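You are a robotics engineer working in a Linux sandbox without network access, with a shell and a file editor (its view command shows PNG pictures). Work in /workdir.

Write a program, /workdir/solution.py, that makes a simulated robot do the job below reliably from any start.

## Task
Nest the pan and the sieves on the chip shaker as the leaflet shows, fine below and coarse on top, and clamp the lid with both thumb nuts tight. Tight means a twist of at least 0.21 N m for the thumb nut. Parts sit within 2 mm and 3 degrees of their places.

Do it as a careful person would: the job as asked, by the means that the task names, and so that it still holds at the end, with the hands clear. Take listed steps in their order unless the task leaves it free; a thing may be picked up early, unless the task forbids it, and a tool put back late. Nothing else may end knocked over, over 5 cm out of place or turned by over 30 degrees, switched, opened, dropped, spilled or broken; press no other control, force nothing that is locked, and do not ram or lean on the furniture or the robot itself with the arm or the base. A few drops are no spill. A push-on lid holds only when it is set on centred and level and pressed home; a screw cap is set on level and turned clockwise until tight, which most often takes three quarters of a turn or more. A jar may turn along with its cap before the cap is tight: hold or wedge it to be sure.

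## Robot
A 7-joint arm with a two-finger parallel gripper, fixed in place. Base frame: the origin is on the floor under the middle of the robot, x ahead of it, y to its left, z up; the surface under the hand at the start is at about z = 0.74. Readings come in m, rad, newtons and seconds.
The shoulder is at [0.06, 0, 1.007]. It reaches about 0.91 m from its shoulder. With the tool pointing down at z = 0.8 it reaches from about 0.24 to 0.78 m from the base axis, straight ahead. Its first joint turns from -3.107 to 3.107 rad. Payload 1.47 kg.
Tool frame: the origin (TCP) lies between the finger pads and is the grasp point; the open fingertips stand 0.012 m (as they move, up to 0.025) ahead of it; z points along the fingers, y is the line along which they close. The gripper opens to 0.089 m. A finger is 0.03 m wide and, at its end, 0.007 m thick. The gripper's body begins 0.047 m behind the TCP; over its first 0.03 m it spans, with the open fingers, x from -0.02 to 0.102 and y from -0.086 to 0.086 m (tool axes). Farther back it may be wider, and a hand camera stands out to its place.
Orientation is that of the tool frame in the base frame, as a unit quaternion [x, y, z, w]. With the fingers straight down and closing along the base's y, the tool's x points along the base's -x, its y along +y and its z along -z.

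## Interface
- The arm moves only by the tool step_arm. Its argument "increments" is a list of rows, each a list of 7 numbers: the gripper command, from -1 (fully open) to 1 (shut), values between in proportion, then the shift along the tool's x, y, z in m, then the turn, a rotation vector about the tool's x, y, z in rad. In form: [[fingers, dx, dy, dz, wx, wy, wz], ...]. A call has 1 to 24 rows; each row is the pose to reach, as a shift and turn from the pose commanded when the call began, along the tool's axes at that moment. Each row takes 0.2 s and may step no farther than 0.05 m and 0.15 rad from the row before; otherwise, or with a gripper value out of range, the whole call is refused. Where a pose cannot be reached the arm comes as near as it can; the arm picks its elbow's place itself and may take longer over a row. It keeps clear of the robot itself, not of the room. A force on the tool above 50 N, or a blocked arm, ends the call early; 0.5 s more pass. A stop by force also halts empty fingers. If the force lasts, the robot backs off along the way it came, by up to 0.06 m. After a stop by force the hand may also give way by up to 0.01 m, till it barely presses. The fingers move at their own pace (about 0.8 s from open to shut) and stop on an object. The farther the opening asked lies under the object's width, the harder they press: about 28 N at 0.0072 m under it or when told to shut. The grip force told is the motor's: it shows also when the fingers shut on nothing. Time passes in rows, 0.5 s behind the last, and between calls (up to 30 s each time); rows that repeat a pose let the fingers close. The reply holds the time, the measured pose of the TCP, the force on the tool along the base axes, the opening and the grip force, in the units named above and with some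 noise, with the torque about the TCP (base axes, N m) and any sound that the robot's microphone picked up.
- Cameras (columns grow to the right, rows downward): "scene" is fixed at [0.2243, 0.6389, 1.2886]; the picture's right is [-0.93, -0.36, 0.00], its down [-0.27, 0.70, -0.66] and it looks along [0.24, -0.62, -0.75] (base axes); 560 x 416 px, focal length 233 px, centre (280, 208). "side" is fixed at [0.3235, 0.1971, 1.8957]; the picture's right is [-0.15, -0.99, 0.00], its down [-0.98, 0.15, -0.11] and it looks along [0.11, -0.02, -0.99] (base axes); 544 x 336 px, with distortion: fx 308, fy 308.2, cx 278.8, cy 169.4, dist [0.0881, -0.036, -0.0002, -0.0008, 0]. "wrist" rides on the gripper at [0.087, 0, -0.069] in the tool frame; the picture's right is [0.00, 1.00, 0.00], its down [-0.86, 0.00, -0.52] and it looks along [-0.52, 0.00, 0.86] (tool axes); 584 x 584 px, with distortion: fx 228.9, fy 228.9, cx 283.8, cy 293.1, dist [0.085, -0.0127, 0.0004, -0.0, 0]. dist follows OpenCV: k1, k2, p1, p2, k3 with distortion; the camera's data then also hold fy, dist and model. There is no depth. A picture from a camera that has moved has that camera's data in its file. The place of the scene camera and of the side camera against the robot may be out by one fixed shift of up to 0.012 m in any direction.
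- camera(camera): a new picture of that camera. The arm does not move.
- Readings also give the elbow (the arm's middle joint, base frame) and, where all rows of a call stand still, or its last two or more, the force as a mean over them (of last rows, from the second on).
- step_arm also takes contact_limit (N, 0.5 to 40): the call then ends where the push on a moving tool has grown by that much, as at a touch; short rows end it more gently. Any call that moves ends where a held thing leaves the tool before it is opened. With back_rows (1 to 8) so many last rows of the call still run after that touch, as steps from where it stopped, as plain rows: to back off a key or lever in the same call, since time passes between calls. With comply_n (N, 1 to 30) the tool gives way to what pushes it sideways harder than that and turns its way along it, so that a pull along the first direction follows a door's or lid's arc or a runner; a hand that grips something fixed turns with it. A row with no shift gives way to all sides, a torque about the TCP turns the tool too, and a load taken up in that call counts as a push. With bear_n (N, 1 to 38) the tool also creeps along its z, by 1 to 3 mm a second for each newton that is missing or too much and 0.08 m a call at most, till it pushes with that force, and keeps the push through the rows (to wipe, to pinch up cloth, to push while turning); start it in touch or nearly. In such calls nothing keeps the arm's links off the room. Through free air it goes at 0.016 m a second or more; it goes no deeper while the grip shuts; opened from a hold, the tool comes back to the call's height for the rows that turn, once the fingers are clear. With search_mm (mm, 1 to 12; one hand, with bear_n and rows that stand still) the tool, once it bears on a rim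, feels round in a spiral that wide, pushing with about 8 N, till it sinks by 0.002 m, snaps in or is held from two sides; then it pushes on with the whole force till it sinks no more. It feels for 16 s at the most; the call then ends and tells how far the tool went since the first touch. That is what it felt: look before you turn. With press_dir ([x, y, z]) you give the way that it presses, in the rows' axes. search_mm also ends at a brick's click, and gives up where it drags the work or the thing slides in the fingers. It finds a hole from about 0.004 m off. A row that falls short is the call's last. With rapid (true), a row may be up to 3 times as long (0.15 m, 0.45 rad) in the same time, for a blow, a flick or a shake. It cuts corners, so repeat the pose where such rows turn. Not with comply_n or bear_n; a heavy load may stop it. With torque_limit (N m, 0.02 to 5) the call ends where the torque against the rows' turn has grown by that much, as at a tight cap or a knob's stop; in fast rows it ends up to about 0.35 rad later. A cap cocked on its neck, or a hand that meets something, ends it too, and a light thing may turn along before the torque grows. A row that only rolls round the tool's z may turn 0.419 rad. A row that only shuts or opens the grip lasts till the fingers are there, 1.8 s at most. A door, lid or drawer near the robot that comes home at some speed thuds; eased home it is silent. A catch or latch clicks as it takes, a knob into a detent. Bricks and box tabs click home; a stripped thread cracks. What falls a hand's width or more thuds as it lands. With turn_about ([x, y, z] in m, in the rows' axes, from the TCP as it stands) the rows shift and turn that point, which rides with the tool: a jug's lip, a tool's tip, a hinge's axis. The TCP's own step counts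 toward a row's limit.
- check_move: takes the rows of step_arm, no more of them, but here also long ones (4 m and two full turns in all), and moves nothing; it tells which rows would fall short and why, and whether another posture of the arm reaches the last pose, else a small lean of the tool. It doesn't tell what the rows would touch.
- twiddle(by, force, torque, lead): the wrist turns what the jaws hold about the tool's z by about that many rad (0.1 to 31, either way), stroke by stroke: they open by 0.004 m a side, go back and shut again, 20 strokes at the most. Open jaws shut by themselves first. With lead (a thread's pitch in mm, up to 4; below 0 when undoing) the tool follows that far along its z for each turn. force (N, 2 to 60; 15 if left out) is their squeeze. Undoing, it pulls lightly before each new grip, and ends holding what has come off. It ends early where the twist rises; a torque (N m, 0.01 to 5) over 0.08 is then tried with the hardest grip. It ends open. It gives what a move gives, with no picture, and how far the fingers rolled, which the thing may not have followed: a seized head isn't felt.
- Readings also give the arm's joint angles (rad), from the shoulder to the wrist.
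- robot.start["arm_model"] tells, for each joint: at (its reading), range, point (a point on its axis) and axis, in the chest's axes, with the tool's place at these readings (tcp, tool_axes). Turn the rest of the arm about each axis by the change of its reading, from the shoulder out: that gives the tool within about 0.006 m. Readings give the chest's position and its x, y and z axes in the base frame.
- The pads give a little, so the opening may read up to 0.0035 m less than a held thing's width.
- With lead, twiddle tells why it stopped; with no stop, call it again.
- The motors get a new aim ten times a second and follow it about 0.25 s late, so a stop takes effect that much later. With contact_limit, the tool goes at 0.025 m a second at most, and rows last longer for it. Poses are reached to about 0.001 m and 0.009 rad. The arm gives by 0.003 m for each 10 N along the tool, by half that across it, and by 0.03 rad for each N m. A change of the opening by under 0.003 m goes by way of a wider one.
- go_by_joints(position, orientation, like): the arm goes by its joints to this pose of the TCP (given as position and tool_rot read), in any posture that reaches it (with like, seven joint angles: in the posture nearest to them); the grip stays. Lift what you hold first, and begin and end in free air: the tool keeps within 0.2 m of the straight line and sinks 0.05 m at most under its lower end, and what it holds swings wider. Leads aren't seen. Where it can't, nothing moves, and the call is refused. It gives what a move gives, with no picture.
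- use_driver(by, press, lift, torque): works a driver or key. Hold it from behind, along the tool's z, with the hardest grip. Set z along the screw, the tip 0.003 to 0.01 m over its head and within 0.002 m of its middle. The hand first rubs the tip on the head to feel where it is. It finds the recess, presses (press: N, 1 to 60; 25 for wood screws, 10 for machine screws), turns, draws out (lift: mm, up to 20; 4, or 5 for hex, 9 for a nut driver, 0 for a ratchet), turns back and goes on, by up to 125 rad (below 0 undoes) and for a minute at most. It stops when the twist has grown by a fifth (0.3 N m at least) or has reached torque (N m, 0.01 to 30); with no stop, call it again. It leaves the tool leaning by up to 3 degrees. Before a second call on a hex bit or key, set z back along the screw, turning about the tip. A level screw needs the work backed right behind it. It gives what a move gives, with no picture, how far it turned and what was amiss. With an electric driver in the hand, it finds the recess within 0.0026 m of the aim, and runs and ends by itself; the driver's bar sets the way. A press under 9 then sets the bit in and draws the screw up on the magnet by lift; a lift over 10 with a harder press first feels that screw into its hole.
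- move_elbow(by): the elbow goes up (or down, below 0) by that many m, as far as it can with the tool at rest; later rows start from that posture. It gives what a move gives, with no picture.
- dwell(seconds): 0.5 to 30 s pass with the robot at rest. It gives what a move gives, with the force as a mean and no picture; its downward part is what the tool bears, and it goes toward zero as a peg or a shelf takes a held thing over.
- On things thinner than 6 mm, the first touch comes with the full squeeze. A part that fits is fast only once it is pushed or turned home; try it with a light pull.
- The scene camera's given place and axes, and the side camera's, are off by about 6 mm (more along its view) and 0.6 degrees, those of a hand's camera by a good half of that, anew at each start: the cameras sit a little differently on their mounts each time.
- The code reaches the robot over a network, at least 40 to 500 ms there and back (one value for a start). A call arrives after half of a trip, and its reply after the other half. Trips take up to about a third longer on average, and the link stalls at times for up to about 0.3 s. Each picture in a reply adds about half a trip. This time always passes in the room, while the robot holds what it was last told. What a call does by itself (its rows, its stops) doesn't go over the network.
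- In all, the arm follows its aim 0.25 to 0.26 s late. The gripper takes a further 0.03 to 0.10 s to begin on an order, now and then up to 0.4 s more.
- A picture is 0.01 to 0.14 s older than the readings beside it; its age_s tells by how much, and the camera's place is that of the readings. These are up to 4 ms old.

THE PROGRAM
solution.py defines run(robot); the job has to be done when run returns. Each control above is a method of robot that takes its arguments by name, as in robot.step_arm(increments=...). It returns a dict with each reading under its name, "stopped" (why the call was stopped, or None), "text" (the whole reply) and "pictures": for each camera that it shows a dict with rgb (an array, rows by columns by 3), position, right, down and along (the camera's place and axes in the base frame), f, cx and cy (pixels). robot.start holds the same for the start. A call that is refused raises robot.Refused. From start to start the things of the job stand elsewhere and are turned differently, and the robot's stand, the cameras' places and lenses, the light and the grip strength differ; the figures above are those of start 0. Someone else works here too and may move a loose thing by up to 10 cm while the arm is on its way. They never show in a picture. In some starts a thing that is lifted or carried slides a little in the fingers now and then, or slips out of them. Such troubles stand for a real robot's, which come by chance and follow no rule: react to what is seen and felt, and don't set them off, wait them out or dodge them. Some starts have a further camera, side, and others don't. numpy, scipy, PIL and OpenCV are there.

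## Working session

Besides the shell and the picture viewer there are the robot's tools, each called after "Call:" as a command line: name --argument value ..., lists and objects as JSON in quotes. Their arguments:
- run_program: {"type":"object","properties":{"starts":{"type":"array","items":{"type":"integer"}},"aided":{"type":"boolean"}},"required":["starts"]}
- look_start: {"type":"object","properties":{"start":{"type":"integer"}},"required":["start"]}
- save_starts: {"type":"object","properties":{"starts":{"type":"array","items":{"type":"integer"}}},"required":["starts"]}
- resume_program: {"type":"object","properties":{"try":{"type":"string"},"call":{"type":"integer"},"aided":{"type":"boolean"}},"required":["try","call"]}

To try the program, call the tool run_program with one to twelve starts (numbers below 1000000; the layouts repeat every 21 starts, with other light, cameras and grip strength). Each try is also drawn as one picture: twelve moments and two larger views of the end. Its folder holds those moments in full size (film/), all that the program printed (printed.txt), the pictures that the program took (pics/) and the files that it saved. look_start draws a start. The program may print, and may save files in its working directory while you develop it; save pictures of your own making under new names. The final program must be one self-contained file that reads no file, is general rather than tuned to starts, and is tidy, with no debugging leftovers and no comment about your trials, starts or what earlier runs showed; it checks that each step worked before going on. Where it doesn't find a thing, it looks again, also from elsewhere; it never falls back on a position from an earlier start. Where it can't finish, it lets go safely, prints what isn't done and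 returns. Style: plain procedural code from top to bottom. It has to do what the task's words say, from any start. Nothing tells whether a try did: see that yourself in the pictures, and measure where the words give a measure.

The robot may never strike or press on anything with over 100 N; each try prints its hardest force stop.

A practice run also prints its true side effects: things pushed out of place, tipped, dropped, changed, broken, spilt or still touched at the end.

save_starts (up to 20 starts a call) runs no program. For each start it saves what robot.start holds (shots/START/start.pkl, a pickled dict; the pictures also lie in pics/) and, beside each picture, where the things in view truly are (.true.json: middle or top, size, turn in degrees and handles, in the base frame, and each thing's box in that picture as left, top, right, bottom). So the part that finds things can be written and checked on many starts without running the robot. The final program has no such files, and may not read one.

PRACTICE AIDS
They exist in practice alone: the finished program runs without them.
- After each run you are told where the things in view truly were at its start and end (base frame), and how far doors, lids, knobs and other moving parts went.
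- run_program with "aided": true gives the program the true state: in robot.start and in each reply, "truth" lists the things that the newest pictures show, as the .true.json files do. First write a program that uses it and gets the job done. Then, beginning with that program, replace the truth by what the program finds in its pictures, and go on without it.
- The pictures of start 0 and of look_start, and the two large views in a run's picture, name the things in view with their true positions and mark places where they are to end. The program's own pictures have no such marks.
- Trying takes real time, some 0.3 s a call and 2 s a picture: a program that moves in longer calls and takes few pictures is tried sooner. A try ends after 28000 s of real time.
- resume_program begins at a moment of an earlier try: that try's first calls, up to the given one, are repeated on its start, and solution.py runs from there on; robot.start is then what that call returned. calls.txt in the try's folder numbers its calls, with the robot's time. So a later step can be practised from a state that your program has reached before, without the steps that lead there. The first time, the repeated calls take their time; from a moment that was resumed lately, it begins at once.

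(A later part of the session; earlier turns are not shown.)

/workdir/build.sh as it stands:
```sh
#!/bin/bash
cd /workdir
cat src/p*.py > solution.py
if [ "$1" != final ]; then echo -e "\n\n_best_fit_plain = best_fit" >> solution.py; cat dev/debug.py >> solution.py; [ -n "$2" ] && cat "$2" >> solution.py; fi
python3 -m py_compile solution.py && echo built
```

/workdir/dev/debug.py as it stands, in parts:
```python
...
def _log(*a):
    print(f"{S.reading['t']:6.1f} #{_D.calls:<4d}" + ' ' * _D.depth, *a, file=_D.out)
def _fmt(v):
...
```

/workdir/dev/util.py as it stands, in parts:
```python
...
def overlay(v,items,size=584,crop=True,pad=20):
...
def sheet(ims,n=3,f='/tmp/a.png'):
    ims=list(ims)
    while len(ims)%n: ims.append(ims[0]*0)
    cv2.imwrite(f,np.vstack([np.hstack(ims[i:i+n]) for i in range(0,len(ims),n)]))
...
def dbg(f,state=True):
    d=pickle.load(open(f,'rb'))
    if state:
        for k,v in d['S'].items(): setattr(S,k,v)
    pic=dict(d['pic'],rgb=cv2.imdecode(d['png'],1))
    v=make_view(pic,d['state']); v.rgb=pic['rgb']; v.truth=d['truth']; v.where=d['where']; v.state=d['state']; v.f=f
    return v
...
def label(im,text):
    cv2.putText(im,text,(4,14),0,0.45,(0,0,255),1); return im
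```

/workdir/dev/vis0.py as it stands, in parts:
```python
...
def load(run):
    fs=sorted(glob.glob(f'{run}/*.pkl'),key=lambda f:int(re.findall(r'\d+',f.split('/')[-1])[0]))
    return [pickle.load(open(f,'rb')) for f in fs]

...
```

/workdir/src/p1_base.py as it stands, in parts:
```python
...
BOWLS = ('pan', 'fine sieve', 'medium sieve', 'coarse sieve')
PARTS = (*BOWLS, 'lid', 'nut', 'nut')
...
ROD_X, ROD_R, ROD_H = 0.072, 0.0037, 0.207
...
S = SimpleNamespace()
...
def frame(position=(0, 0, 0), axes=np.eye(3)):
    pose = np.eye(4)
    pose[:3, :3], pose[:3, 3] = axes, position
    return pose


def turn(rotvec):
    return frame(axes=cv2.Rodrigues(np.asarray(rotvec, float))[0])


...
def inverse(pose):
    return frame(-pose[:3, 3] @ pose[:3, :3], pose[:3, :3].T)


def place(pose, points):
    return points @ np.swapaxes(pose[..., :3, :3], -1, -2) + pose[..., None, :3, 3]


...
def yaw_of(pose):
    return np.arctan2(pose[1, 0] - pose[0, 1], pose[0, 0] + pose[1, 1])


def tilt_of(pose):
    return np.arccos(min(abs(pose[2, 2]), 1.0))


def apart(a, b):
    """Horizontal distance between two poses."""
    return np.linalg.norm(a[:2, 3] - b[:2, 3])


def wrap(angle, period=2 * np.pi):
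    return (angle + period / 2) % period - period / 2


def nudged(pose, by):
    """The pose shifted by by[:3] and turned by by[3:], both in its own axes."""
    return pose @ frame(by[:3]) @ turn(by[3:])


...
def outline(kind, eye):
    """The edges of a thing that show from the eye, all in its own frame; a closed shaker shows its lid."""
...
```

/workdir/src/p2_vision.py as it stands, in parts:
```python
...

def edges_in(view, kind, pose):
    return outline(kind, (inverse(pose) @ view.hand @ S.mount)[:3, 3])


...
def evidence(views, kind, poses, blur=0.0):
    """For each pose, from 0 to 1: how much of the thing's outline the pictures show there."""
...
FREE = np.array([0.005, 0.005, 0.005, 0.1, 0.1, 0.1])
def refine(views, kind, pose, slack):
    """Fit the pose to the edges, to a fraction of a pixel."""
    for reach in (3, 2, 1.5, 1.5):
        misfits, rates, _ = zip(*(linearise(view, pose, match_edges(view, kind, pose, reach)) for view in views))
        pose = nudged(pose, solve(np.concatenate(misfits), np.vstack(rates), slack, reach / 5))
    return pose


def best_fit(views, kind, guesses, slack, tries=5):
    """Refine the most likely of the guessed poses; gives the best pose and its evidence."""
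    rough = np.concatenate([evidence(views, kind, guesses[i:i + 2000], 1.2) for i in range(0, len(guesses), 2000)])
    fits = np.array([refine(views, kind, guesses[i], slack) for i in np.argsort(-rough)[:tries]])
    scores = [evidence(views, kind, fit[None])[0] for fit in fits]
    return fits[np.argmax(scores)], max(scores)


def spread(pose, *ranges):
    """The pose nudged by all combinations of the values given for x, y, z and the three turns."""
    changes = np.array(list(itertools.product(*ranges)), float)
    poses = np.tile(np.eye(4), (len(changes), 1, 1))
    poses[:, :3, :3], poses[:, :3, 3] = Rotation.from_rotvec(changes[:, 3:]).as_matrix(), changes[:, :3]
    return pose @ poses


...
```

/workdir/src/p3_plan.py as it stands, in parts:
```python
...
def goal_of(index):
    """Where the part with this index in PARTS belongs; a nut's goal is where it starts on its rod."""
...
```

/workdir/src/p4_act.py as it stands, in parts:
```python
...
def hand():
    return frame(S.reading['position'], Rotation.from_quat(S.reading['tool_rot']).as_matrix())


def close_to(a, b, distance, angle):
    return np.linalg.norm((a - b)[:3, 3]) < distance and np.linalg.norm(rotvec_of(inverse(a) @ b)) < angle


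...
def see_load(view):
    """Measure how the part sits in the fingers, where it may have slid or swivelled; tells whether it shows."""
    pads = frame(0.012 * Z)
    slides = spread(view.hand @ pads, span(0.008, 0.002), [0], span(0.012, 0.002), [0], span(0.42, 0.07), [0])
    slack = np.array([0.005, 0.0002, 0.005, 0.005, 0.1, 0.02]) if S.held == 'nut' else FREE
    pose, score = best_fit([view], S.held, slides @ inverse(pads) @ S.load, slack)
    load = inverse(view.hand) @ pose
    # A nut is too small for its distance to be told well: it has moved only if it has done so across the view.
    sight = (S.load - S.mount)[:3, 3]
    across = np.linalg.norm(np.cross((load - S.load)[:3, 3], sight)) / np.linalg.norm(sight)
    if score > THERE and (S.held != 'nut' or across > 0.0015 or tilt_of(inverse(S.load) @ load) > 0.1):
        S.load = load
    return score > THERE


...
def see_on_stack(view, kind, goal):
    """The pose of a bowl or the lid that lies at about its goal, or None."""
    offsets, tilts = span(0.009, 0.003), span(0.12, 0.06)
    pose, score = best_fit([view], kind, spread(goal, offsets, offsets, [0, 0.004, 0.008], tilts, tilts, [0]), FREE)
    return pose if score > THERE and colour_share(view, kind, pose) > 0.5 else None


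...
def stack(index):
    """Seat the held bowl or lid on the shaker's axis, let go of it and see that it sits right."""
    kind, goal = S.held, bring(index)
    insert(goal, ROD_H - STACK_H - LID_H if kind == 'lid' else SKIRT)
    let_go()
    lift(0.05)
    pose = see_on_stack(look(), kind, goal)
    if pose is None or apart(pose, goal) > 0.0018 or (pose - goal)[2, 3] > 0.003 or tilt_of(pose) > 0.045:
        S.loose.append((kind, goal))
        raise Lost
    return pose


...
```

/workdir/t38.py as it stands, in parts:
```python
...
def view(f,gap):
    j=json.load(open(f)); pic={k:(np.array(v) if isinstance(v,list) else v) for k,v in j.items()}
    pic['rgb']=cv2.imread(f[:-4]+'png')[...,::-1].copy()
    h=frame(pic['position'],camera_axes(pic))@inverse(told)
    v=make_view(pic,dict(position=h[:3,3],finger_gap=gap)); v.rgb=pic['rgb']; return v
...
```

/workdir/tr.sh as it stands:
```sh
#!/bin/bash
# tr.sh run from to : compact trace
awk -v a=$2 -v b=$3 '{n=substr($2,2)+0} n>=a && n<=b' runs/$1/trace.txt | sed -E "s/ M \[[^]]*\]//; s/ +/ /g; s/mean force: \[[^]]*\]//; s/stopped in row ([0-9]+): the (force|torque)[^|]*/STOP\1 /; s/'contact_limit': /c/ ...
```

View /tmp/a.png

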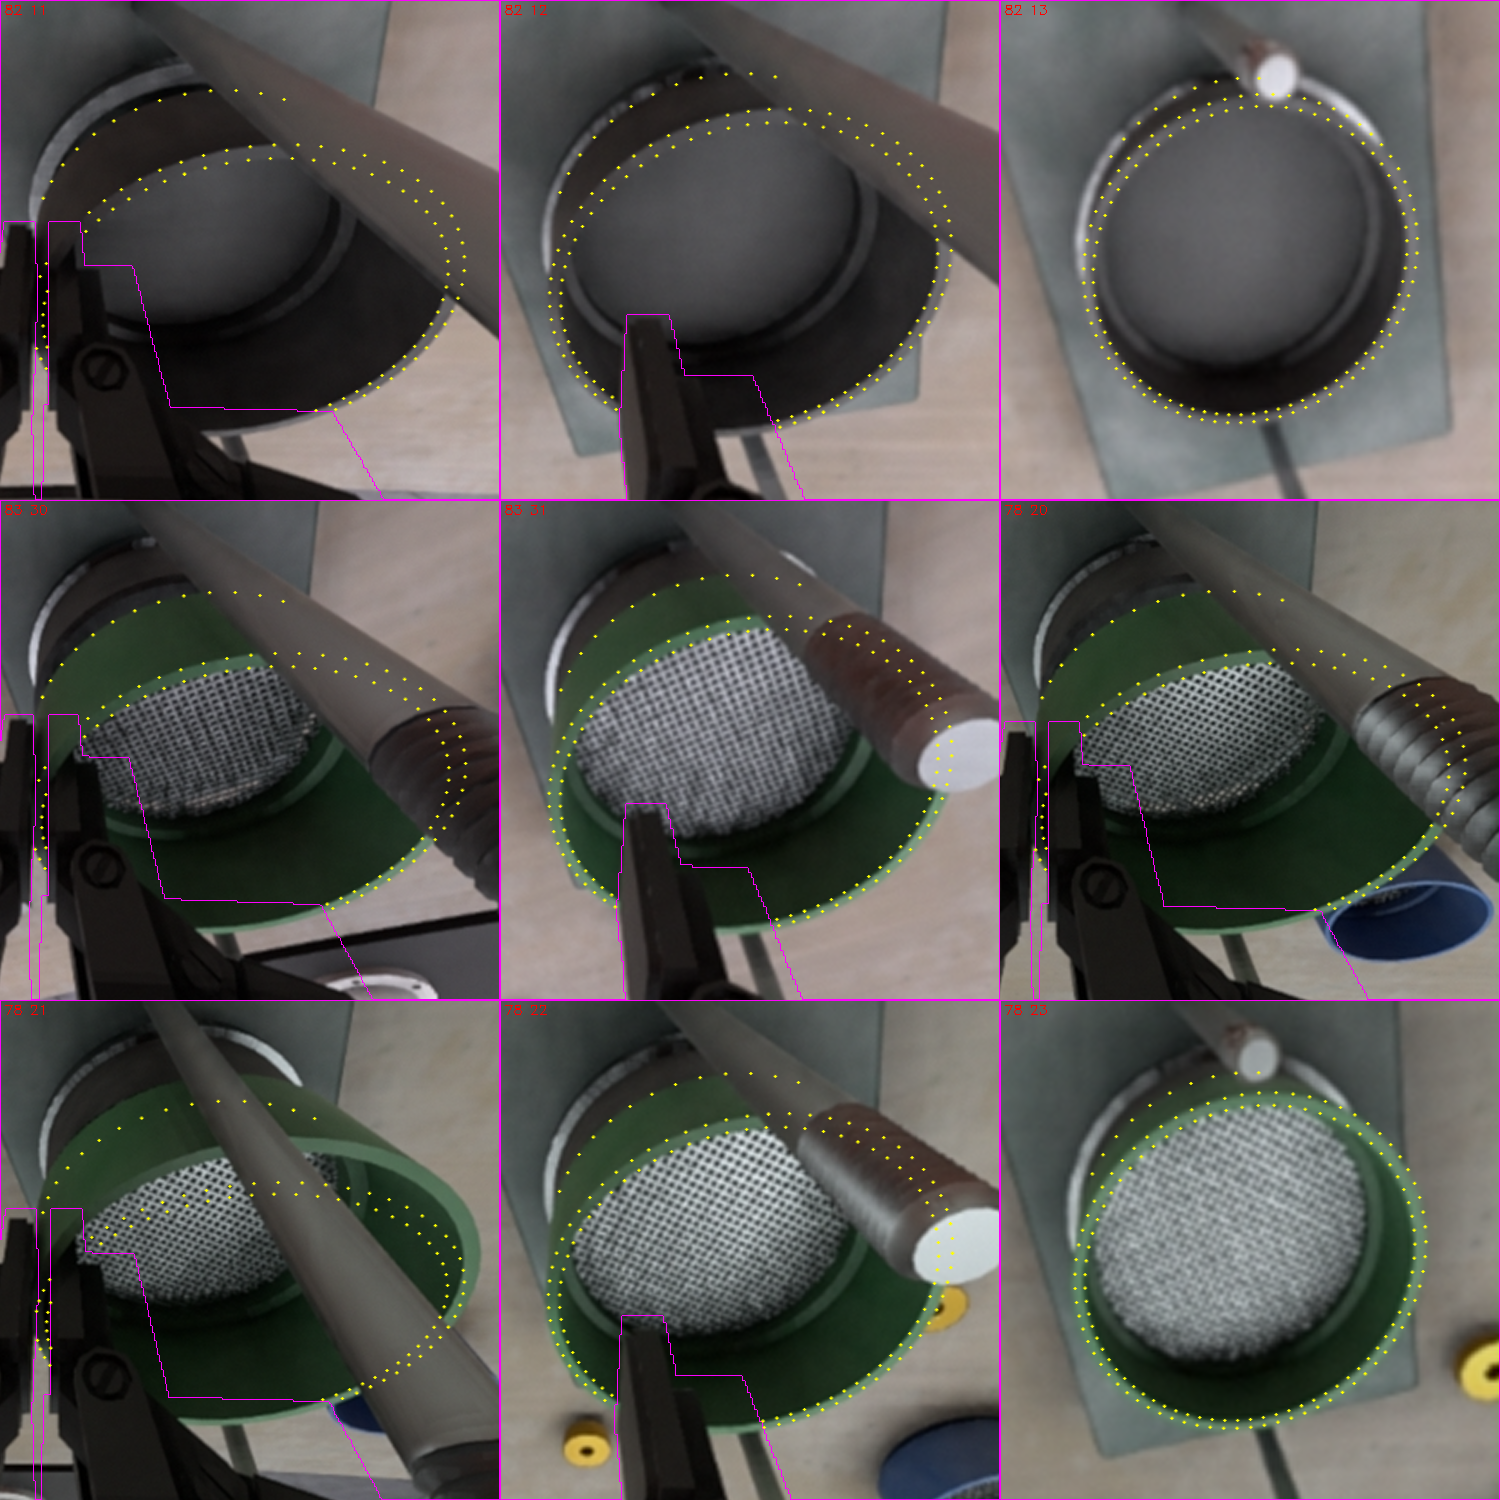

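```bash
cd /workdir; mkdir -p /tmp/old && cp src/* /tmp/old/; python3 - <<'E'
def sub(f,a,b):
    s=open(f).read(); assert s.count(a)==1,(f,a,s.count(a)); open(f,'w').write(s.replace(a,b))
p2,p4='src/p2_vision.py','src/p4_act.py'
sub(p2,'''def edges_in(view, kind, pose):
    return outline(kind, (inverse(pose) @ view.hand @ S.mount)[:3, 3])
''','''def behind_rods(view, points):
    """For points of the room: whether a rod of the shaker stands between them and the camera."""
    sight = (view.hand @ S.mount)[:3, 3] - points
    offset = points - place(S.shaker, np.array([(ROD_X, 0, ROD_H), (-ROD_X, 0, ROD_H)]))[:, None]
    share = np.clip(-(offset * sight)[..., :2].sum(2) / ((sight[:, :2] ** 2).sum(1) + 1e-12), 0, 1)
    passing = offset + share[..., None] * sight
    return ((np.linalg.norm(passing[..., :2], axis=2) < ROD_R + 0.001) & (passing[..., 2] < 0.004)).any(0)


def edges_in(view, kind, pose):
    edges = outline(kind, (inverse(pose) @ view.hand @ S.mount)[:3, 3])
    return edges[~behind_rods(view, place(pose, edges[:, :3]))] if kind in BOWLS and S.shaker is not None else edges
''')
sub(p2,'''def spread(pose, *ranges):''','''def check_fit(view, kind, expected, guesses, slack):
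    """The fit from the expected pose, unless one from the guesses is clearly better; gives it and its evidence."""
    near, far = (best_fit([view], kind, poses, slack) for poses in (expected[None], guesses))
    return far if far[1] > near[1] + 0.04 else near


def spread(pose, *ranges):''')
sub(p4,"pose, score = best_fit([view], S.held, slides @ inverse(pads) @ S.load, slack)","pose, score = check_fit(view, S.held, view.hand @ S.load, slides @ inverse(pads) @ S.load, slack)")
sub(p4,"""    pose, score = best_fit([view], kind, spread(goal, offsets, offsets, [0, 0.004, 0.008], tilts, tilts, [0]), FREE)
""","""    guesses = spread(goal, offsets, offsets, [0, 0.004, 0.008], tilts, tilts, [0])
    pose, score = check_fit(view, kind, goal, guesses, FREE)
""")
E
cat > t48.py <<'E'
# old vs new on stored pictures: held parts and seated parts
import sys,re
exec(open('dev/util.py').read())
OLD={}; exec(compile(''.join(open(f'/tmp/old/{f}').read() for f in sorted(__import__('os').listdir('/tmp/old'))),'old','exec'),OLD); OLD['S']=S
def d(a,b): return f'{np.linalg.norm((a-b)[:3,3])*1000:.1f}mm,{np.degrees(tilt_of(inverse(a)@b)):.1f}d'
stats={}
for run in sorted(sum((glob.glob(a) for a in sys.argv[1:]),[])):
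    for f in sorted(glob.glob(run+'/v*.pkl')):
        v=dbg(f)
        if S.held:
            kind=S.held; L=S.load.copy()
            OLD['see_load'](v); Lo=S.load; S.load=L.copy(); so=OLD['evidence']([v],kind,(v.hand@Lo)[None])[0]
            ok=see_load(v); Ln=S.load; sn=evidence([v],kind,(v.hand@Ln)[None])[0]
            stats.setdefault(('held',kind),[]).append((so,sn))
            if not close_to(Lo,Ln@turn(wrap(yaw_of(inverse(Ln)@Lo))*Z),0.0008,0.025) or not ok: print(f[5:],v.where[-4:-1],kind,'old',d(L,Lo),round(so,2),'new',d(L,Ln),round(sn,2),ok,flush=True)
        elif 'stack' in v.where:
            idx=len(PARTS)-len(S.left); kind=PARTS[idx]; goal=goal_of(idx)
            po,pn=OLD['see_on_stack'](v,kind,goal),see_on_stack(v,kind,goal)
            if po is None or pn is None: print(f[5:],kind,'old',po is not None,'new',pn is not None); continue
            stats.setdefault(('seated',kind),[]).append((OLD['evidence']([v],kind,po[None])[0],evidence([v],kind,pn[None])[0]))
            if np.linalg.norm((po-pn)[:3,3])>0.0008: print(f[5:],'seated',kind,'old',d(goal,po),'new',d(goal,pn),flush=True)
for k,a in stats.items(): a=np.array(a); print(k,len(a),'min',a.min(0).round(2),'mean',a.mean(0).round(2))
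E
(python3 t48.py 'runs/032_*' > /tmp/o1.txt & python3 t48.py 'runs/033_*' 'runs/029_*' > /tmp/o2.txt; wait); cat /tmp/o1.txt /tmp/o2.txt
```

```text
032_start72/v057.pkl ['start_nut', 'bring', 'look'] nut old 3.9mm,0.7d 0.76 new 1.7mm,0.0d 0.77 True
032_start73/v033.pkl ['fetch', 'grasp', 'look'] lid old 0.8mm,1.0d 0.79 new 0.4mm,0.9d 0.77 True
032_start74/v043.pkl ['start_nut', 'bring', 'look'] nut old 2.6mm,0.1d 0.82 new 2.5mm,2.8d 0.8 True
032_start76/v018.pkl seated fine sieve old 1.3mm,5.8d new 1.0mm,0.3d
032_start76/v033.pkl ['fetch', 'grasp', 'look'] lid old 0.8mm,1.2d 0.75 new 0.8mm,1.3d 0.74 True
032_start77/v058.pkl ['fetch', 'set_aside', 'look'] nut old 2.6mm,0.1d 0.68 new 0.0mm,0.0d 0.54 True
032_start78/v020.pkl ['stack', 'insert', 'look'] fine sieve old 5.8mm,5.0d 0.46 new 0.1mm,0.1d 0.67 True
032_start78/v022.pkl seated fine sieve old 1.3mm,7.0d new 0.8mm,0.1d
032_start81/v066.pkl ['start_nut', 'bring', 'look'] nut old 2.1mm,1.6d 0.87 new 0.0mm,0.0d 0.71 True
032_start82/v024.pkl seated fine sieve old 1.8mm,1.2d new 0.9mm,0.1d
032_start83/v015.pkl seated pan old 2.8mm,6.9d new 0.9mm,0.1d
('held', 'pan') 43 min [0.42 0.67] mean [0.7  0.74]
('seated', 'pan') 14 min [0.49 0.64] mean [0.6  0.69]
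('held', 'fine sieve') 46 min [0.39 0.63] mean [0.69 0.73]
('seated', 'fine sieve') 14 min [0.49 0.66] mean [0.63 0.7 ]
('held', 'medium sieve') 38 min [0.66 0.66] mean [0.76 0.76]
('seated', 'medium sieve') 12 min [0.7 0.7] mean [0.73 0.73]
('held', 'coarse sieve') 38 min [0.69 0.69] mean [0.75 0.75]
('seated', 'coarse sieve') 12 min [0.71 0.71] mean [0.74 0.74]
('held', 'lid') 36 min [0.69 0.69] mean [0.73 0.73]
('seated', 'lid') 12 min [0.71 0.71] mean [0.73 0.73]
('held', 'nut') 89 min [0.65 0.54] mean [0.78 0.78]
029_start44/v019.pkl ['stack', 'insert', 'look'] fine sieve old 5.6mm,4.6d 0.49 new 0.2mm,0.1d 0.67 True
029_start44/v020.pkl ['stack', 'insert', 'look'] fine sieve old 5.8mm,4.2d 0.58 new 2.7mm,6.0d 0.51 True
029_start45/v040.pkl ['stack', 'bring', 'look'] lid old 0.9mm,0.8d 0.69 new 0.1mm,1.0d 0.68 True
029_start54/v038.pkl ['fetch', 'grasp', 'look'] lid old 1.4mm,1.0d 0.73 new 1.2mm,1.2d 0.72 True
033_start2/v017.pkl ['stack', 'insert', 'look'] fine sieve old 0.7mm,3.1d 0.47 new 0.2mm,0.2d 0.66 True
033_start2/v018.pkl seated fine sieve old 5.0mm,4.7d new 1.7mm,0.1d
033_start20/v052.pkl ['fit_part', 'set_aside', 'look'] nut old 11.4mm,18.4d 0.63 new 0.0mm,0.0d 0.57 True
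033_start6/v026.pkl ['stack', 'insert', 'look'] fine sieve old 5.5mm,6.9d 0.49 new 0.6mm,0.4d 0.69 True
033_start9/v051.pkl ['grasp', 'grasp', 'look'] nut old 5.2mm,21.5d 0.68 new 0.0mm,0.0d 0.66 True
('held', 'pan') 43 min [0.47 0.61] mean [0.7  0.73]
('seated', 'pan') 14 min [0.53 0.63] mean [0.64 0.71]
('held', 'fine sieve') 44 min [0.46 0.51] mean [0.69 0.73]
('seated', 'fine sieve') 14 min [0.51 0.66] mean [0.64 0.7 ]
('held', 'medium sieve') 51 min [0.68 0.68] mean [0.76 0.76]
('seated', 'medium sieve') 14 min [0.67 0.67] mean [0.72 0.72]
('held', 'coarse sieve') 43 min [0.68 0.68] mean [0.75 0.75]
('seated', 'coarse sieve') 14 min [0.69 0.69] mean [0.74 0.74]
('held', 'lid') 43 min [0.63 0.63] mean [0.73 0.73]
('seated', 'lid') 14 min [0.66 0.66] mean [0.74 0.74]
('held', 'nut') 136 min [0.56 0.56] mean [0.76 0.76]
```

```bash
cd /workdir; cat > t49.py <<'E'
exec(open('dev/util.py').read())
OLD={}; exec(compile(''.join(open(f'/tmp/old/{f}').read() for f in sorted(__import__('os').listdir('/tmp/old'))),'old','exec'),OLD); OLD['S']=S
ims=[]
for f in ('032_start77/v058','032_start81/v066','033_start20/v052','033_start9/v051','029_start44/v020','032_start74/v043'):
    v=dbg(f'runs/{f}.pkl'); L=S.load.copy()
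    OLD['see_load'](v); Lo=S.load; S.load=L.copy(); see_load(v); Ln=S.load
    print(f,((Lo-L)[:3,3]*1000).round(1),((Ln-L)[:3,3]*1000).round(1), [ (t['centre'],t['tilt']) for t in v.truth or [] if 'nut' in t['name']], (v.hand@Ln)[:3,3])
    ims+=[label(overlay(v,[(S.held,v.hand@Lo)],size=330),f+' old'),label(overlay(v,[(S.held,v.hand@Ln)],size=330),'new')]
sheet(ims,4)
E
python3 t49.py
```

```text
032_start77/v058 [-0.5  0.1  2.6] [0. 0. 0.] [] [0.4861 0.3252 1.0172]
032_start81/v066 [2.  0.4 0.1] [0. 0. 0.] [] [ 0.3986 -0.2295  0.9994]
033_start20/v052 [-9.5 -0.2  6.2] [0. 0. 0.] [([0.537, 0.158, 1.005], 180), ([0.421, 0.122, 0.748], 0)] [0.537  0.1573 0.9969]
033_start9/v051 [-4.9 -0.4 -1.8] [0. 0. 0.] [([0.58, -0.192, 0.802], 0), ([0.62, 0.157, 0.944], 0)] [ 0.5795 -0.1922  0.7931]
029_start44/v020 [ 5.5 -1.4 -1.6] [ 2.3  0.8 -1. ] [([0.616, -0.311, 0.748], 0), ([0.424, -0.537, 0.748], 0)] [ 0.4697 -0.368   0.8338]
032_start74/v043 [-0.3  0.1  2.6] [0.2 0.1 2.5] [] [ 0.7162 -0.1752  0.996 ]
```

View /tmp/a.png

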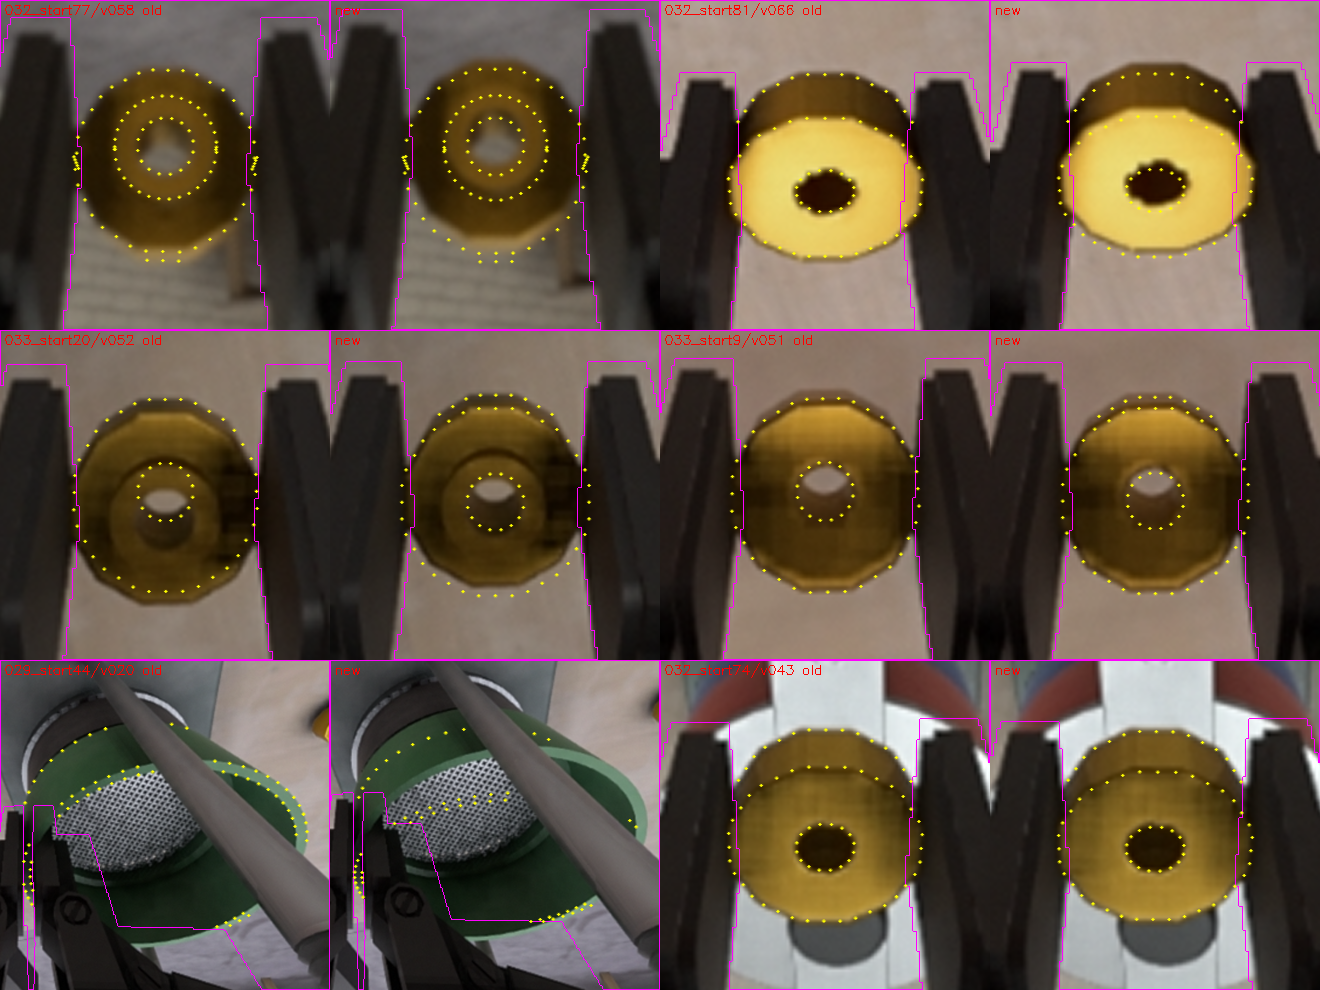

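```bash
cd /workdir; cat > t50.py <<'E'
# recovery of see_load from a wrong prior, low views of bowls
import sys,re
exec(open('dev/util.py').read())
mode=sys.argv[1]
if mode=='old':
    exec(compile(''.join(open(f'/tmp/old/{f}').read() for f in sorted(__import__('os').listdir('/tmp/old'))),'old','exec'),OLD:={}); OLD['S']=S; sl=OLD['see_load']
else: sl=see_load
if mode.startswith('t'): best_fit.__defaults__=(int(mode[1:]),)
rng=np.random.default_rng(1); res={}
t0=time.time()
for f in sorted(glob.glob('runs/032_*/v*.pkl')+glob.glob('runs/033_*/v*.pkl')):
    d=pickle.load(open(f,'rb'))
    if d['S']['held'] not in BOWLS[:2] or 'insert' not in d['where'] or f.endswith('78/v021.pkl'): continue
    v=dbg(f); true=inverse(v.hand)@refine([v],S.held,v.hand@S.load,FREE)
    if evidence([v],S.held,(v.hand@true)[None])[0]<0.58: continue
    for k in range(4):
        pads=frame(0.012*Z)
        S.load=nudged(pads,np.array([rng.uniform(-.005,.005),0,rng.uniform(-.006,.006),0,rng.uniform(-.12,.12),0]))@inverse(pads)@true
        sl(v)
        e=np.linalg.norm((S.load-true)[:3,3])
        res.setdefault(S.held,[]).append(e)
for k,e in res.items(): e=np.array(e); print(mode,k,len(e),'>1mm',(e>0.001).sum(),'>2mm',(e>0.002).sum(),round(time.time()-t0),'s')
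E
(python3 t50.py old & python3 t50.py new; wait; python3 t50.py t12 & python3 t50.py t25; wait)
```

```text
old fine sieve 88 >1mm 13 >2mm 10 16 s
old pan 84 >1mm 3 >2mm 0 16 s
new fine sieve 88 >1mm 2 >2mm 0 17 s
new pan 84 >1mm 2 >2mm 0 17 s
t12 fine sieve 88 >1mm 0 >2mm 0 27 s
t12 pan 84 >1mm 0 >2mm 0 27 s
t25 fine sieve 88 >1mm 0 >2mm 0 46 s
t25 pan 84 >1mm 0 >2mm 0 46 s
```

```bash
cd /workdir; python3 - <<'E'
def sub(f,a,b):
    s=open(f).read(); assert s.count(a)==1,(f,a,s.count(a)); open(f,'w').write(s.replace(a,b))
sub('src/p2_vision.py',"best_fit([view], kind, poses, slack) for poses in (expected[None], guesses))","best_fit([view], kind, poses, slack, tries=12) for poses in (expected[None], guesses))")
sub('src/p4_act.py',"apart(pose, goal) > 0.0018 or","apart(pose, goal) > 0.0015 or")
E
cat >> dev/debug.py <<'E'
_check_fit = check_fit
def check_fit(*a):
    global best_fit
    keep, best_fit = best_fit, _best_fit_plain
    try: r = _check_fit(*a)
    finally: best_fit = keep
    _log('< check_fit =', _fmt(r)); return r
E
./build.sh; awk 'length>120' src/*.py
```

```text
built
```

Call:
run_program --starts '[84,85,86,87,88,89,90,91,92,93,94,95]'

```text
start 84: the simulator could not run this start; take another

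start 85: the simulator could not run this start; take another

start 86: the simulator could not run this start; take another

start 87: the simulator could not run this start; take another

start 88: the simulator could not run this start; take another

start 89: the simulator could not run this start; take another

start 90: the simulator could not run this start; take another

start 91: the simulator could not run this start; take another

start 92: the simulator could not run this start; take another

start 93: the simulator could not run this start; take another

start 94: the simulator could not run this start; take another

start 95: the simulator could not run this start; take another
```

```bash
cd /workdir; df -h /workdir /tmp | cat; free -m; du -sh runs /tmp 2>/dev/null; ls runs | tail -4; ps aux --sort=-rss | head -6 | cut -c1-150; python3 -c "import solution; print(solution.run)"
```

```text
Filesystem      Size  Used Avail Use% Mounted on
/dev/vda        252G  9.1G   73G  12% /
/dev/vda        252G  9.1G   73G  12% /
               total        used        free      shared  buff/cache   available
Mem:            3991         394        2817          13        1038        3597
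Swap:              0           0           0
7.6G	runs
24M	/tmp
034_start92
034_start93
034_start94
034_start95
USER       PID %CPU %MEM    VSZ   RSS TTY      STAT START   TIME COMMAND
root         1  0.8  0.3  69112 14420 ?        S<Ll Dec21   3:55 /process_api --firecracker-init --addr 0.0.0.0:2024 --max-ws-buffer-size 32768 --bloc
agent      576  0.0  0.1   6092  5088 ?        Ss   Dec21   0:01 bash /dev/fd/3
agent     9487  0.0  0.1   7112  4228 ?        R    00:51   0:00 ps aux --sort=-rss
agent     9489  0.0  0.0   7696  3340 ?        S    00:51   0:00 cut -c1-150
<function run at 0x7f2063751080>
```

```bash
cd /workdir; ls -la runs/034_start84 runs/034_start95 | head -30; tail -3 runs/034_start84/*.txt 2>/dev/null | cut -c1-200
```

```text
runs/034_start84:
total 15188
drwxr-xr-x   4 agent agent   4096 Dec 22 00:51 .
drwxr-xr-x 149 agent agent   4096 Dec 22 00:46 ..
drwxr-xr-x   2 agent agent   4096 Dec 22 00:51 .link
drwxr-xr-x   2 agent agent   4096 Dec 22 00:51 pics
-rw-r--r--   1 agent agent      0 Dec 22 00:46 printed.txt
-rw-r--r--   1 agent agent  72205 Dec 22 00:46 solution.py
-rw-r--r--   1 agent agent  26577 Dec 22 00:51 trace.txt
-rw-r--r--   1 agent agent 393918 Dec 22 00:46 v000.pkl
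-rw-r--r--   1 agent agent 426271 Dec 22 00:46 v001.pkl
-rw-r--r--   1 agent agent 410986 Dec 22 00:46 v002.pkl
-rw-r--r--   1 agent agent 401218 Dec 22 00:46 v003.pkl
-rw-r--r--   1 agent agent 430563 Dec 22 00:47 v004.pkl
-rw-r--r--   1 agent agent 424346 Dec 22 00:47 v005.pkl
-rw-r--r--   1 agent agent 431044 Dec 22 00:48 v006.pkl
-rw-r--r--   1 agent agent 423920 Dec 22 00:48 v007.pkl
-rw-r--r--   1 agent agent 373448 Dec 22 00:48 v008.pkl
-rw-r--r--   1 agent agent 405691 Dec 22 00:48 v009.pkl
-rw-r--r--   1 agent agent 415910 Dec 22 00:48 v010.pkl
-rw-r--r--   1 agent agent 385481 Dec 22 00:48 v011.pkl
-rw-r--r--   1 agent agent 381099 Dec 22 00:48 v012.pkl
-rw-r--r--   1 agent agent 421855 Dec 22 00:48 v013.pkl
-rw-r--r--   1 agent agent 395179 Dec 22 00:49 v014.pkl
-rw-r--r--   1 agent agent 402158 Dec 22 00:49 v015.pkl
-rw-r--r--   1 agent agent 402406 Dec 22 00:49 v016.pkl
-rw-r--r--   1 agent agent 375027 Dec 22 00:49 v017.pkl
-rw-r--r--   1 agent agent 368663 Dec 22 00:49 v018.pkl
-rw-r--r--   1 agent agent 436014 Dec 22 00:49 v019.pkl
-rw-r--r--   1 agent agent 386027 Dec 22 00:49 v020.pkl
```

Call:
run_program --starts '[96]'

```text
start 96: the program ran to its end; ended at 833 s after 446 calls; force stops 0; side effects: none; picture: runs/035_start96/film.png
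truly, at the start (base frame, m): chip shaker middle [0.552, -0.223, 0.844], turned -170.0 degrees; catch pan middle [0.804, -0.38, 0.761], turned -112.0 degrees; fine sieve middle [0.678, 0.267, 0.761], turned -38.0 degrees; medium sieve middle [0.5, -0.41, 0.761], turned -15.0 degrees; coarse sieve middle [0.732, 0.063, 0.761], turned -17.0 degrees; clamp lid middle [0.484, 0.049, 0.755], turned -23.0 degrees; thumb nut middle [0.701, -0.304, 0.748], turned -42.0 degrees; thumb nut middle [0.576, -0.51, 0.748], turned 31.0 degrees
truly, at the end (base frame, m): chip shaker middle [0.552, -0.223, 0.844], turned -170.0 degrees; catch pan middle [0.553, -0.224, 0.807], turned 20.0 degrees; fine sieve middle [0.554, -0.224, 0.841], turned -73.0 degrees; medium sieve middle [0.553, -0.224, 0.875], turned -7.0 degrees; coarse sieve middle [0.553, -0.224, 0.909], turned -52.0 degrees; clamp lid middle [0.552, -0.224, 0.945], turned -171.0 degrees; thumb nut middle [0.623, -0.211, 0.944], turned 14.0 degrees; thumb nut middle [0.481, -0.235, 0.944], turned 148.0 degrees
Done: the stack is nested and both nuts are tight.
end t 832.5 views 70 cpu 48
```

```bash
cd /workdir; for s in $(seq 84 95); do echo "$s $(ls runs/034_start$s | wc -l) $(tail -1 runs/034_start$s/trace.txt 2>/dev/null| cut -c1-90)"; done; grep -E "mount|calibrate|< bring|see_on_stack|shaker_stays|Lost" runs/035_start96/trace.txt | cut -c1-150; ./tr.sh 035_start96 60 100 150 | grep -v -E "choose_grip|plan|check_fit|^.*! "
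```

```text
84 42  198.9 #118     step 8  <0.5294 0.3484 0.8276 y76.1 t0.1 v> e [-0.7, 0.3, -1.1] F [0.4, -0
85 46  222.1 #140    step 11 {'contact_limit': 3} <0.5344 0.3444 0.9737 y145.1 t5.7 v> e [-0.1, 
86 43  223.8 #141     step 2  <0.6134 -0.3111 0.7696 y31.9 t0.3 v> e [0.0, -0.3, 0.3] F [-0.3, -
87 43  207.6 #130    > bring [3]
88 41  200.2 #128     load [0.0004 0.0005 0.0345] axis [-0.0137  0.0103 -0.9999] True
89 35  199.7 #120     step 9 {'contact_limit': 4} <0.7519 0.0481 0.7828 y15.1 t0.3 v> e [-0.0, 0
90 41  256.9 #126     < best_fit  = [<0.3940 -0.0302 0.7394 y-32.5 t0.0>, 0.7892]
91 46  219.1 #146    step 10 {'contact_limit': 3} <0.4643 -0.4395 0.9718 y61.3 t0.1 v> e [-0.3, 
92 48  230.8 #148    < bring  = <0.4537 -0.3868 0.9407 y64.4 t0.0>
93 43  234.3 #142     step 3 {'contact_limit': 3} <0.5606 0.1186 0.9746 y-57.5 t0.9 v> e [0.2, 0
94 45  255.3 #152    > grasp [nut, <0.5178 -0.3208 0.7391 y-6.7 t0.0>, way(<0.5168 -0.3200 0.770
95 42  198.6 #124     step 8  <0.6034 -0.4344 0.8228 y-49.0 t5.7 v> e [-0.5, -0.3, -0.2] F [0.2,
  33.9 #16    < calibrate  = [<0.5527 -0.2238 0.7390 y9.6 t0.0>, <0.8055 -0.3810 0.7390 y-0.2 t0.0>, <0.6790 0.2671 0.7390 y-1.5 t0.0>, <0.5008 -0.410
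  33.9 #16    mount [ 0.0867  0.0002 -0.07  ] table 0.7389983227668921
  52.9 #23     ! grasp Lost()
  52.9 #23    ! fetch Lost()
  52.9 #23   ! fit_part Lost()
  86.0 #41      < shaker_stays  = True
  86.0 #41     < bring  = <0.5527 -0.2238 0.7850 y24.6 t0.0>
 109.3 #56     < see_on_stack  = <0.5520 -0.2241 0.7854 y24.6 t0.0>
 133.0 #70      < shaker_stays  = True
 133.0 #70     < bring  = <0.5527 -0.2238 0.8190 y-5.4 t0.0>
 147.4 #79     < see_on_stack  = <0.5534 -0.2237 0.8195 y-5.4 t0.1>
 168.8 #93      < shaker_stays  = True
 168.8 #93     < bring  = <0.5527 -0.2238 0.8530 y-35.4 t0.0>
 182.1 #102    < see_on_stack  = <0.5533 -0.2237 0.8534 y-35.4 t0.2>
 204.3 #115     < shaker_stays  = True
 204.3 #115    < bring  = <0.5527 -0.2238 0.8870 y-20.4 t0.0>
 214.6 #122    < see_on_stack  = <0.5527 -0.2238 0.8874 y-20.4 t0.1>
 238.2 #136     < shaker_stays  = True
 238.2 #136    < bring  = <0.5527 -0.2238 0.9290 y-170.4 t0.0>
 255.7 #148    < see_on_stack  = <0.5518 -0.2241 0.9289 y-170.6 t1.3>
 278.2 #162     < shaker_stays  = True
 278.2 #162    < bring  = <0.6237 -0.2118 0.9425 y88.3 t0.0>
 456.5 #242    ! bring Lost()
 456.5 #242   ! start_nut Lost()
 456.5 #242  ! fit_part Lost()
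 494.7 #261     < shaker_stays  = True
 494.7 #261    < bring  = <0.4817 -0.2359 0.9425 y79.6 t0.0>
 710.3 #367     step 14 {'torque_limit': 0.36289441603976624} <0.4808 -0.2363 0.9629 y52.0 t0.4 v> e [-0.9, -0.4, -1.0] F [-1.3, 0.7, -0.2] M [-0.12, 
 726.5 #377     step 14 {'torque_limit': 0.30023735924724426} <0.6231 -0.2118 0.9641 y71.6 t0.1 v> e [-0.6, -0.0, 0.2] F [-0.1, -0.2, 0.0] M [0.09, 0.
 741.1 #387     step 14 {'torque_limit': 0.18034661725100032} <0.4812 -0.2358 0.9640 y74.0 t0.1 v> e [-0.5, 0.1, 0.1] F [0.4, 0.7, 1.0] M [0.12, 0.26,
 755.7 #397     step 14 {'torque_limit': 0.2301460802153083} <0.6228 -0.2121 0.9638 y60.7 t0.3 v> e [-0.9, -0.3, -0.1] F [0.0, 0.3, -1.3] M [0.12, 0.1
 770.1 #407     step 14 {'torque_limit': 0.2200650786242045} <0.4811 -0.2362 0.9642 y71.6 t0.2 v> e [-0.6, -0.3, 0.3] F [0.0, 0.1, 0.2] M [-0.1, -0.15
 784.8 #417     step 14 {'torque_limit': 0.2925740898563913} <0.6228 -0.2123 0.9642 y58.9 t0.2 v> e [-0.9, -0.5, 0.3] F [0.5, -0.4, 0.7] M [-0.1, -0.1
 800.0 #427     step 14 {'torque_limit': 0.3596036467263683} <0.4815 -0.2354 0.9633 y72.2 t0.3 v> e [-0.2, 0.5, -0.6] F [2.2, -0.4, -0.1] M [-0.1, -0.
 816.3 #437     step 14 {'torque_limit': 0.2706540898563912} <0.6232 -0.2116 0.9639 y58.8 t0.3 v> e [-0.5, 0.2, 0.0] F [-0.7, 1.0, 0.5] M [-0.08, -0.1
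 117.3 #60 go_b 0 <.6559 .3130 1.0300 y29.9 t4.6 v> e [0.1, 0.3, 1.0] F [-0.3, -0.4, 0.0] g .0299 
 119.7 #61 step 8 <.6547 .3120 .8369 y29.8 t0.3 v> e [-1.1, -0.7, -1.1] F [0.5, 0.2, 0.3] g .0299 
 119.7 #62 look 17 
 119.7 #62 < best_fit = [<.6777 .2671 .7390 y-0.2 t0.0>, .6925]
 121.4 #63 step 2 <.6533 .3096 .8183 y29.9 t0.2 v> e [0.3, -0.4, 0.3] F [0.0, 0.1, -0.1] g .0299 
 124.0 #64 step 9 {c4} <.6535 .3099 .7828 y29.8 t0.2 v> e [0.5, -0.1, -0.2] F [-0.3, -0.1, 0.6] g .0299 
 125.5 #65 step 2 <.6534 .3099 .7827 y29.9 t0.1 v> e [0.4, -0.1, -0.3] F [0.7, 0.6, -0.2] g .0048 
 127.3 #66 step 5 <.6547 .3103 .8386 y29.8 t0.0 v> e [1.7, 0.3, 0.6] F [0.2, 0.1, -0.9] g .0048 
 127.3 #67 look 18 
 127.3 #67 load [-0. .0487 .0434] axis [-.0007 -.0005 -1. ] True
 130.3 #68 step 8 <.6551 .3128 1.0286 y30.2 t4.4 v> e [-0.7, 0.1, -0.4] F [0.3, -0.1, 0.3] g .0048 
 130.3 #68 > stack [1]
 130.3 #68 > bring [1]
 133.0 #69 go_b 0 <.5577 -.1747 1.0289 y-5.4 t0.2 v> e [0.4, 0.7, -0.1] F [0.5, -0.2, -1.5] g .0048 
 133.0 #70 look 19 
 133.0 #70 load [0. .0486 .0434] axis [-.0007 .0015 -1. ] True
 133.0 #70 < best_fit = [<.5525 -.2236 .7390 y9.8 t0.0>, .5831]
 133.0 #70 < shaker_stays = True
 133.0 #70 < bring = <.5527 -.2238 .8190 y-5.4 t0.0>
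 133.0 #70 > insert [<.5527 -.2238 .8190 y-5.4 t0.0>, .0080]
 135.7 #71 step 6 <.5577 -.1754 .8826 y-5.4 t0.2 v> e [0.3, 0.0, 0.2] F [0.6, 0.3, -1.3] g .0052 
 135.7 #72 look 20 
 135.7 #72 load [.0001 .0485 .0433] axis [-.0001 .0037 -1. ] True
 138.2 #73 step 2 <.5577 -.1761 .8727 y-5.4 t0.2 v> e [0.4, -0.7, -0.5] F [-0.2, -0.9, -1.1] g .0048 
 141.3 #74 step 10 {c3} <.5582 -.1756 .8627 y-5.4 t0.2 v> e [0.9, -0.2, 1.5] F [-0.4, 0.6, 0.1] g .0054 STOP10 
 142.7 #75 step 3 {c3} <.5572 -.1748 .8634 y-5.4 t0.2 v> e [-0.1, 0.6, -0.8] F [-0.2, 0.0, -0.5] g 0.005 
 144.1 #76 step 3 {c3} <.5575 -.1751 .8626 y-5.4 t0.2 v> e [0.2, 0.3, 0.7] F [0.6, 0.4, -0.7] g 0.005 
 145.6 #77 step 2 <.5579 -.1751 .8616 y-5.4 t0.2 v> e [0.6, 0.3, -0.3] F [-0.1, -0.2, -1.2] g 0.03 
 147.4 #78 step 5 <.5570 -.1757 .9118 y-5.4 t0.2 v> e [-0.3, -0.3, -0.1] F [-0.3, 0.5, 0.3] g 0.03 
 147.4 #79 look 21 
 147.4 #79 < see_on_stack = <.5534 -.2237 .8195 y-5.4 t0.1>
 147.4 #79 < stack = <.5534 -.2237 .8195 y-5.4 t0.1>
 147.4 #79 < fit_part = <.5534 -.2237 .8195 y-5.4 t0.1>
 147.4 #79 > fit_part [2]
 147.4 #79 > fetch [medium sieve, <.5527 -.2238 .8530 y9.6 t0.0>, <.5527 -.2238 .8530 y9.6 t0.0>]
 147.4 #79 > locate [medium sieve, <.5527 -.2238 .8530 y9.6 t0.0>, <.5527 -.2238 .8530 y9.6 t0.0>]
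 150.2 #80 step 5 <.5557 -.1749 1.0310 y-5.4 t0.2 v> e [-1.6, 0.5, 2.0] F [-0.1, 0.7, 0.8] g 0.03 
 151.7 #81 go_b 0 <.5313 -.3729 1.0288 y-39.0 t0.2 v> e [-0.6, -0.7, -0.2] F [-1.1, 0.0, 0.8] g 0.03 
 151.7 #82 look 22 
 151.7 #82 < note_parts = [[medium sieve, <.5034 -.4116 .7390 y0.0 t0.0>], [lid, <.4841 .0483 .7390 y-22.8 t0.0>], [nut, <.5757 -.5099 .7390 y14.8 t0.
 151.7 #82 < locate = <.5034 -.4116 .7390 y0.0 t0.0>
 151.7 #82 > grasp [medium sieve, <.5034 -.4116 .7390 y0.0 t0.0>, way(<.5384 -.3766 .7830 y-45.0 t0.0 v> c0.022)]
 154.4 #83 go_b 0 <.5388 -.3767 1.0285 y-45.0 t0.3 v> e [0.4, -0.1, -0.5] F [-0.2, -0.2, -0.3] g 0.03 
 156.8 #84 step 8 <.5376 -.3757 .8369 y-45.0 t0.3 v> e [-0.8, 0.9, -1.1] F [0.1, 0.0, 0.7] g 0.03 
 156.8 #85 look 23 
 156.8 #85 < best_fit = [<.5001 -.4100 .7390 y0.0 t0.0>, .7440]
 158.4 #86 step 2 <.5351 -.3750 .8177 y-45.0 t0.2 v> e [-0.0, -0.0, -0.3] F [-0.5, 0.0, -0.9] g 0.03 
 161.0 #87 step 9 {c4} <.5353 -.3736 .7827 y-45.0 t0.2 v> e [0.2, 1.4, -0.3] F [0.3, 0.4, 0.4] g 0.03 
 162.5 #88 step 2 <.5353 -.3736 .7827 y-45.0 t0.2 v> e [0.2, 1.4, -0.3] F [-0.7, 0.7, -0.6] g .0048 
 164.4 #89 step 5 <.5352 -.3759 .8378 y-45.0 t0.2 v> e [0.1, -0.9, -0.2] F [1.0, -0.6, -1.6] g .0048 
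 164.4 #90 look 24 
 164.4 #90 load [-.0009 .0486 .0436] axis [-.0023 .0002 -1. ] True
 167.4 #91 step 8 <.5396 -.3756 1.0308 y-45.0 t0.2 v> e [1.2, 1.0, 1.8] F [0.5, -0.4, -0.5] g .0048 
 167.4 #91 > stack [2]
 167.4 #91 > bring [2]
 168.8 #92 go_b 0 <.5811 -.1853 1.0291 y-35.7 t0.3 v> e [-0.5, -0.5, 0.1] F [-0.2, -0.1, -1.7] g .0048 
 168.8 #93 look 25 
 168.8 #93 load [-.0009 .0485 .0435] axis [-.0023 .0012 -1. ] True
 168.8 #93 < best_fit = [<.5518 -.2248 .7390 y9.3 t0.0>, .6315]
 168.8 #93 < shaker_stays = True
 168.8 #93 < bring = <.5527 -.2238 .8530 y-35.4 t0.0>
 168.8 #93 > insert [<.5527 -.2238 .8530 y-35.4 t0.0>, .0080]
 171.2 #94 step 5 <.5825 -.1846 .9164 y-35.3 t0.3 v> e [0.9, 0.2, -0.0] F [-0.3, 0.5, -0.4] g .0048 
 171.2 #95 look 26 
 171.2 #95 load [-.0008 .0484 .0435] axis [-.0038 .0013 -1. ] True
 172.9 #96 step 2 <.5815 -.1849 .9081 y-35.3 t0.1 v> e [-0.0, -0.0, 0.7] F [0.5, 0.0, -1.0] g .0048 
 176.0 #97 step 10 {c3} <.5824 -.1854 .8966 y-35.3 t0.3 v> e [0.9, -0.5, 1.2] F [0.7, 0.2, -0.4] g .0048 STOP10 
 177.3 #98 step 3 {c3} <.5814 -.1846 .8987 y-35.3 t0.3 v> e [-0.1, 0.3, 0.3] F [-1.4, 0.0, -0.8] g .0048 
 178.9 #99 step 4 {c3} <.5817 -.1848 .8967 y-35.3 t0.3 v> e [0.2, 0.1, 1.5] F [-0.2, 0.4, 1.8] g .0048 
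 180.3 #100 step 2 <.5817 -.1849 .8950 y-35.3 t0.3 v> e [0.2, -0.0, -0.2] F [-0.5, 0.4, 0.5] g 0.03 
```

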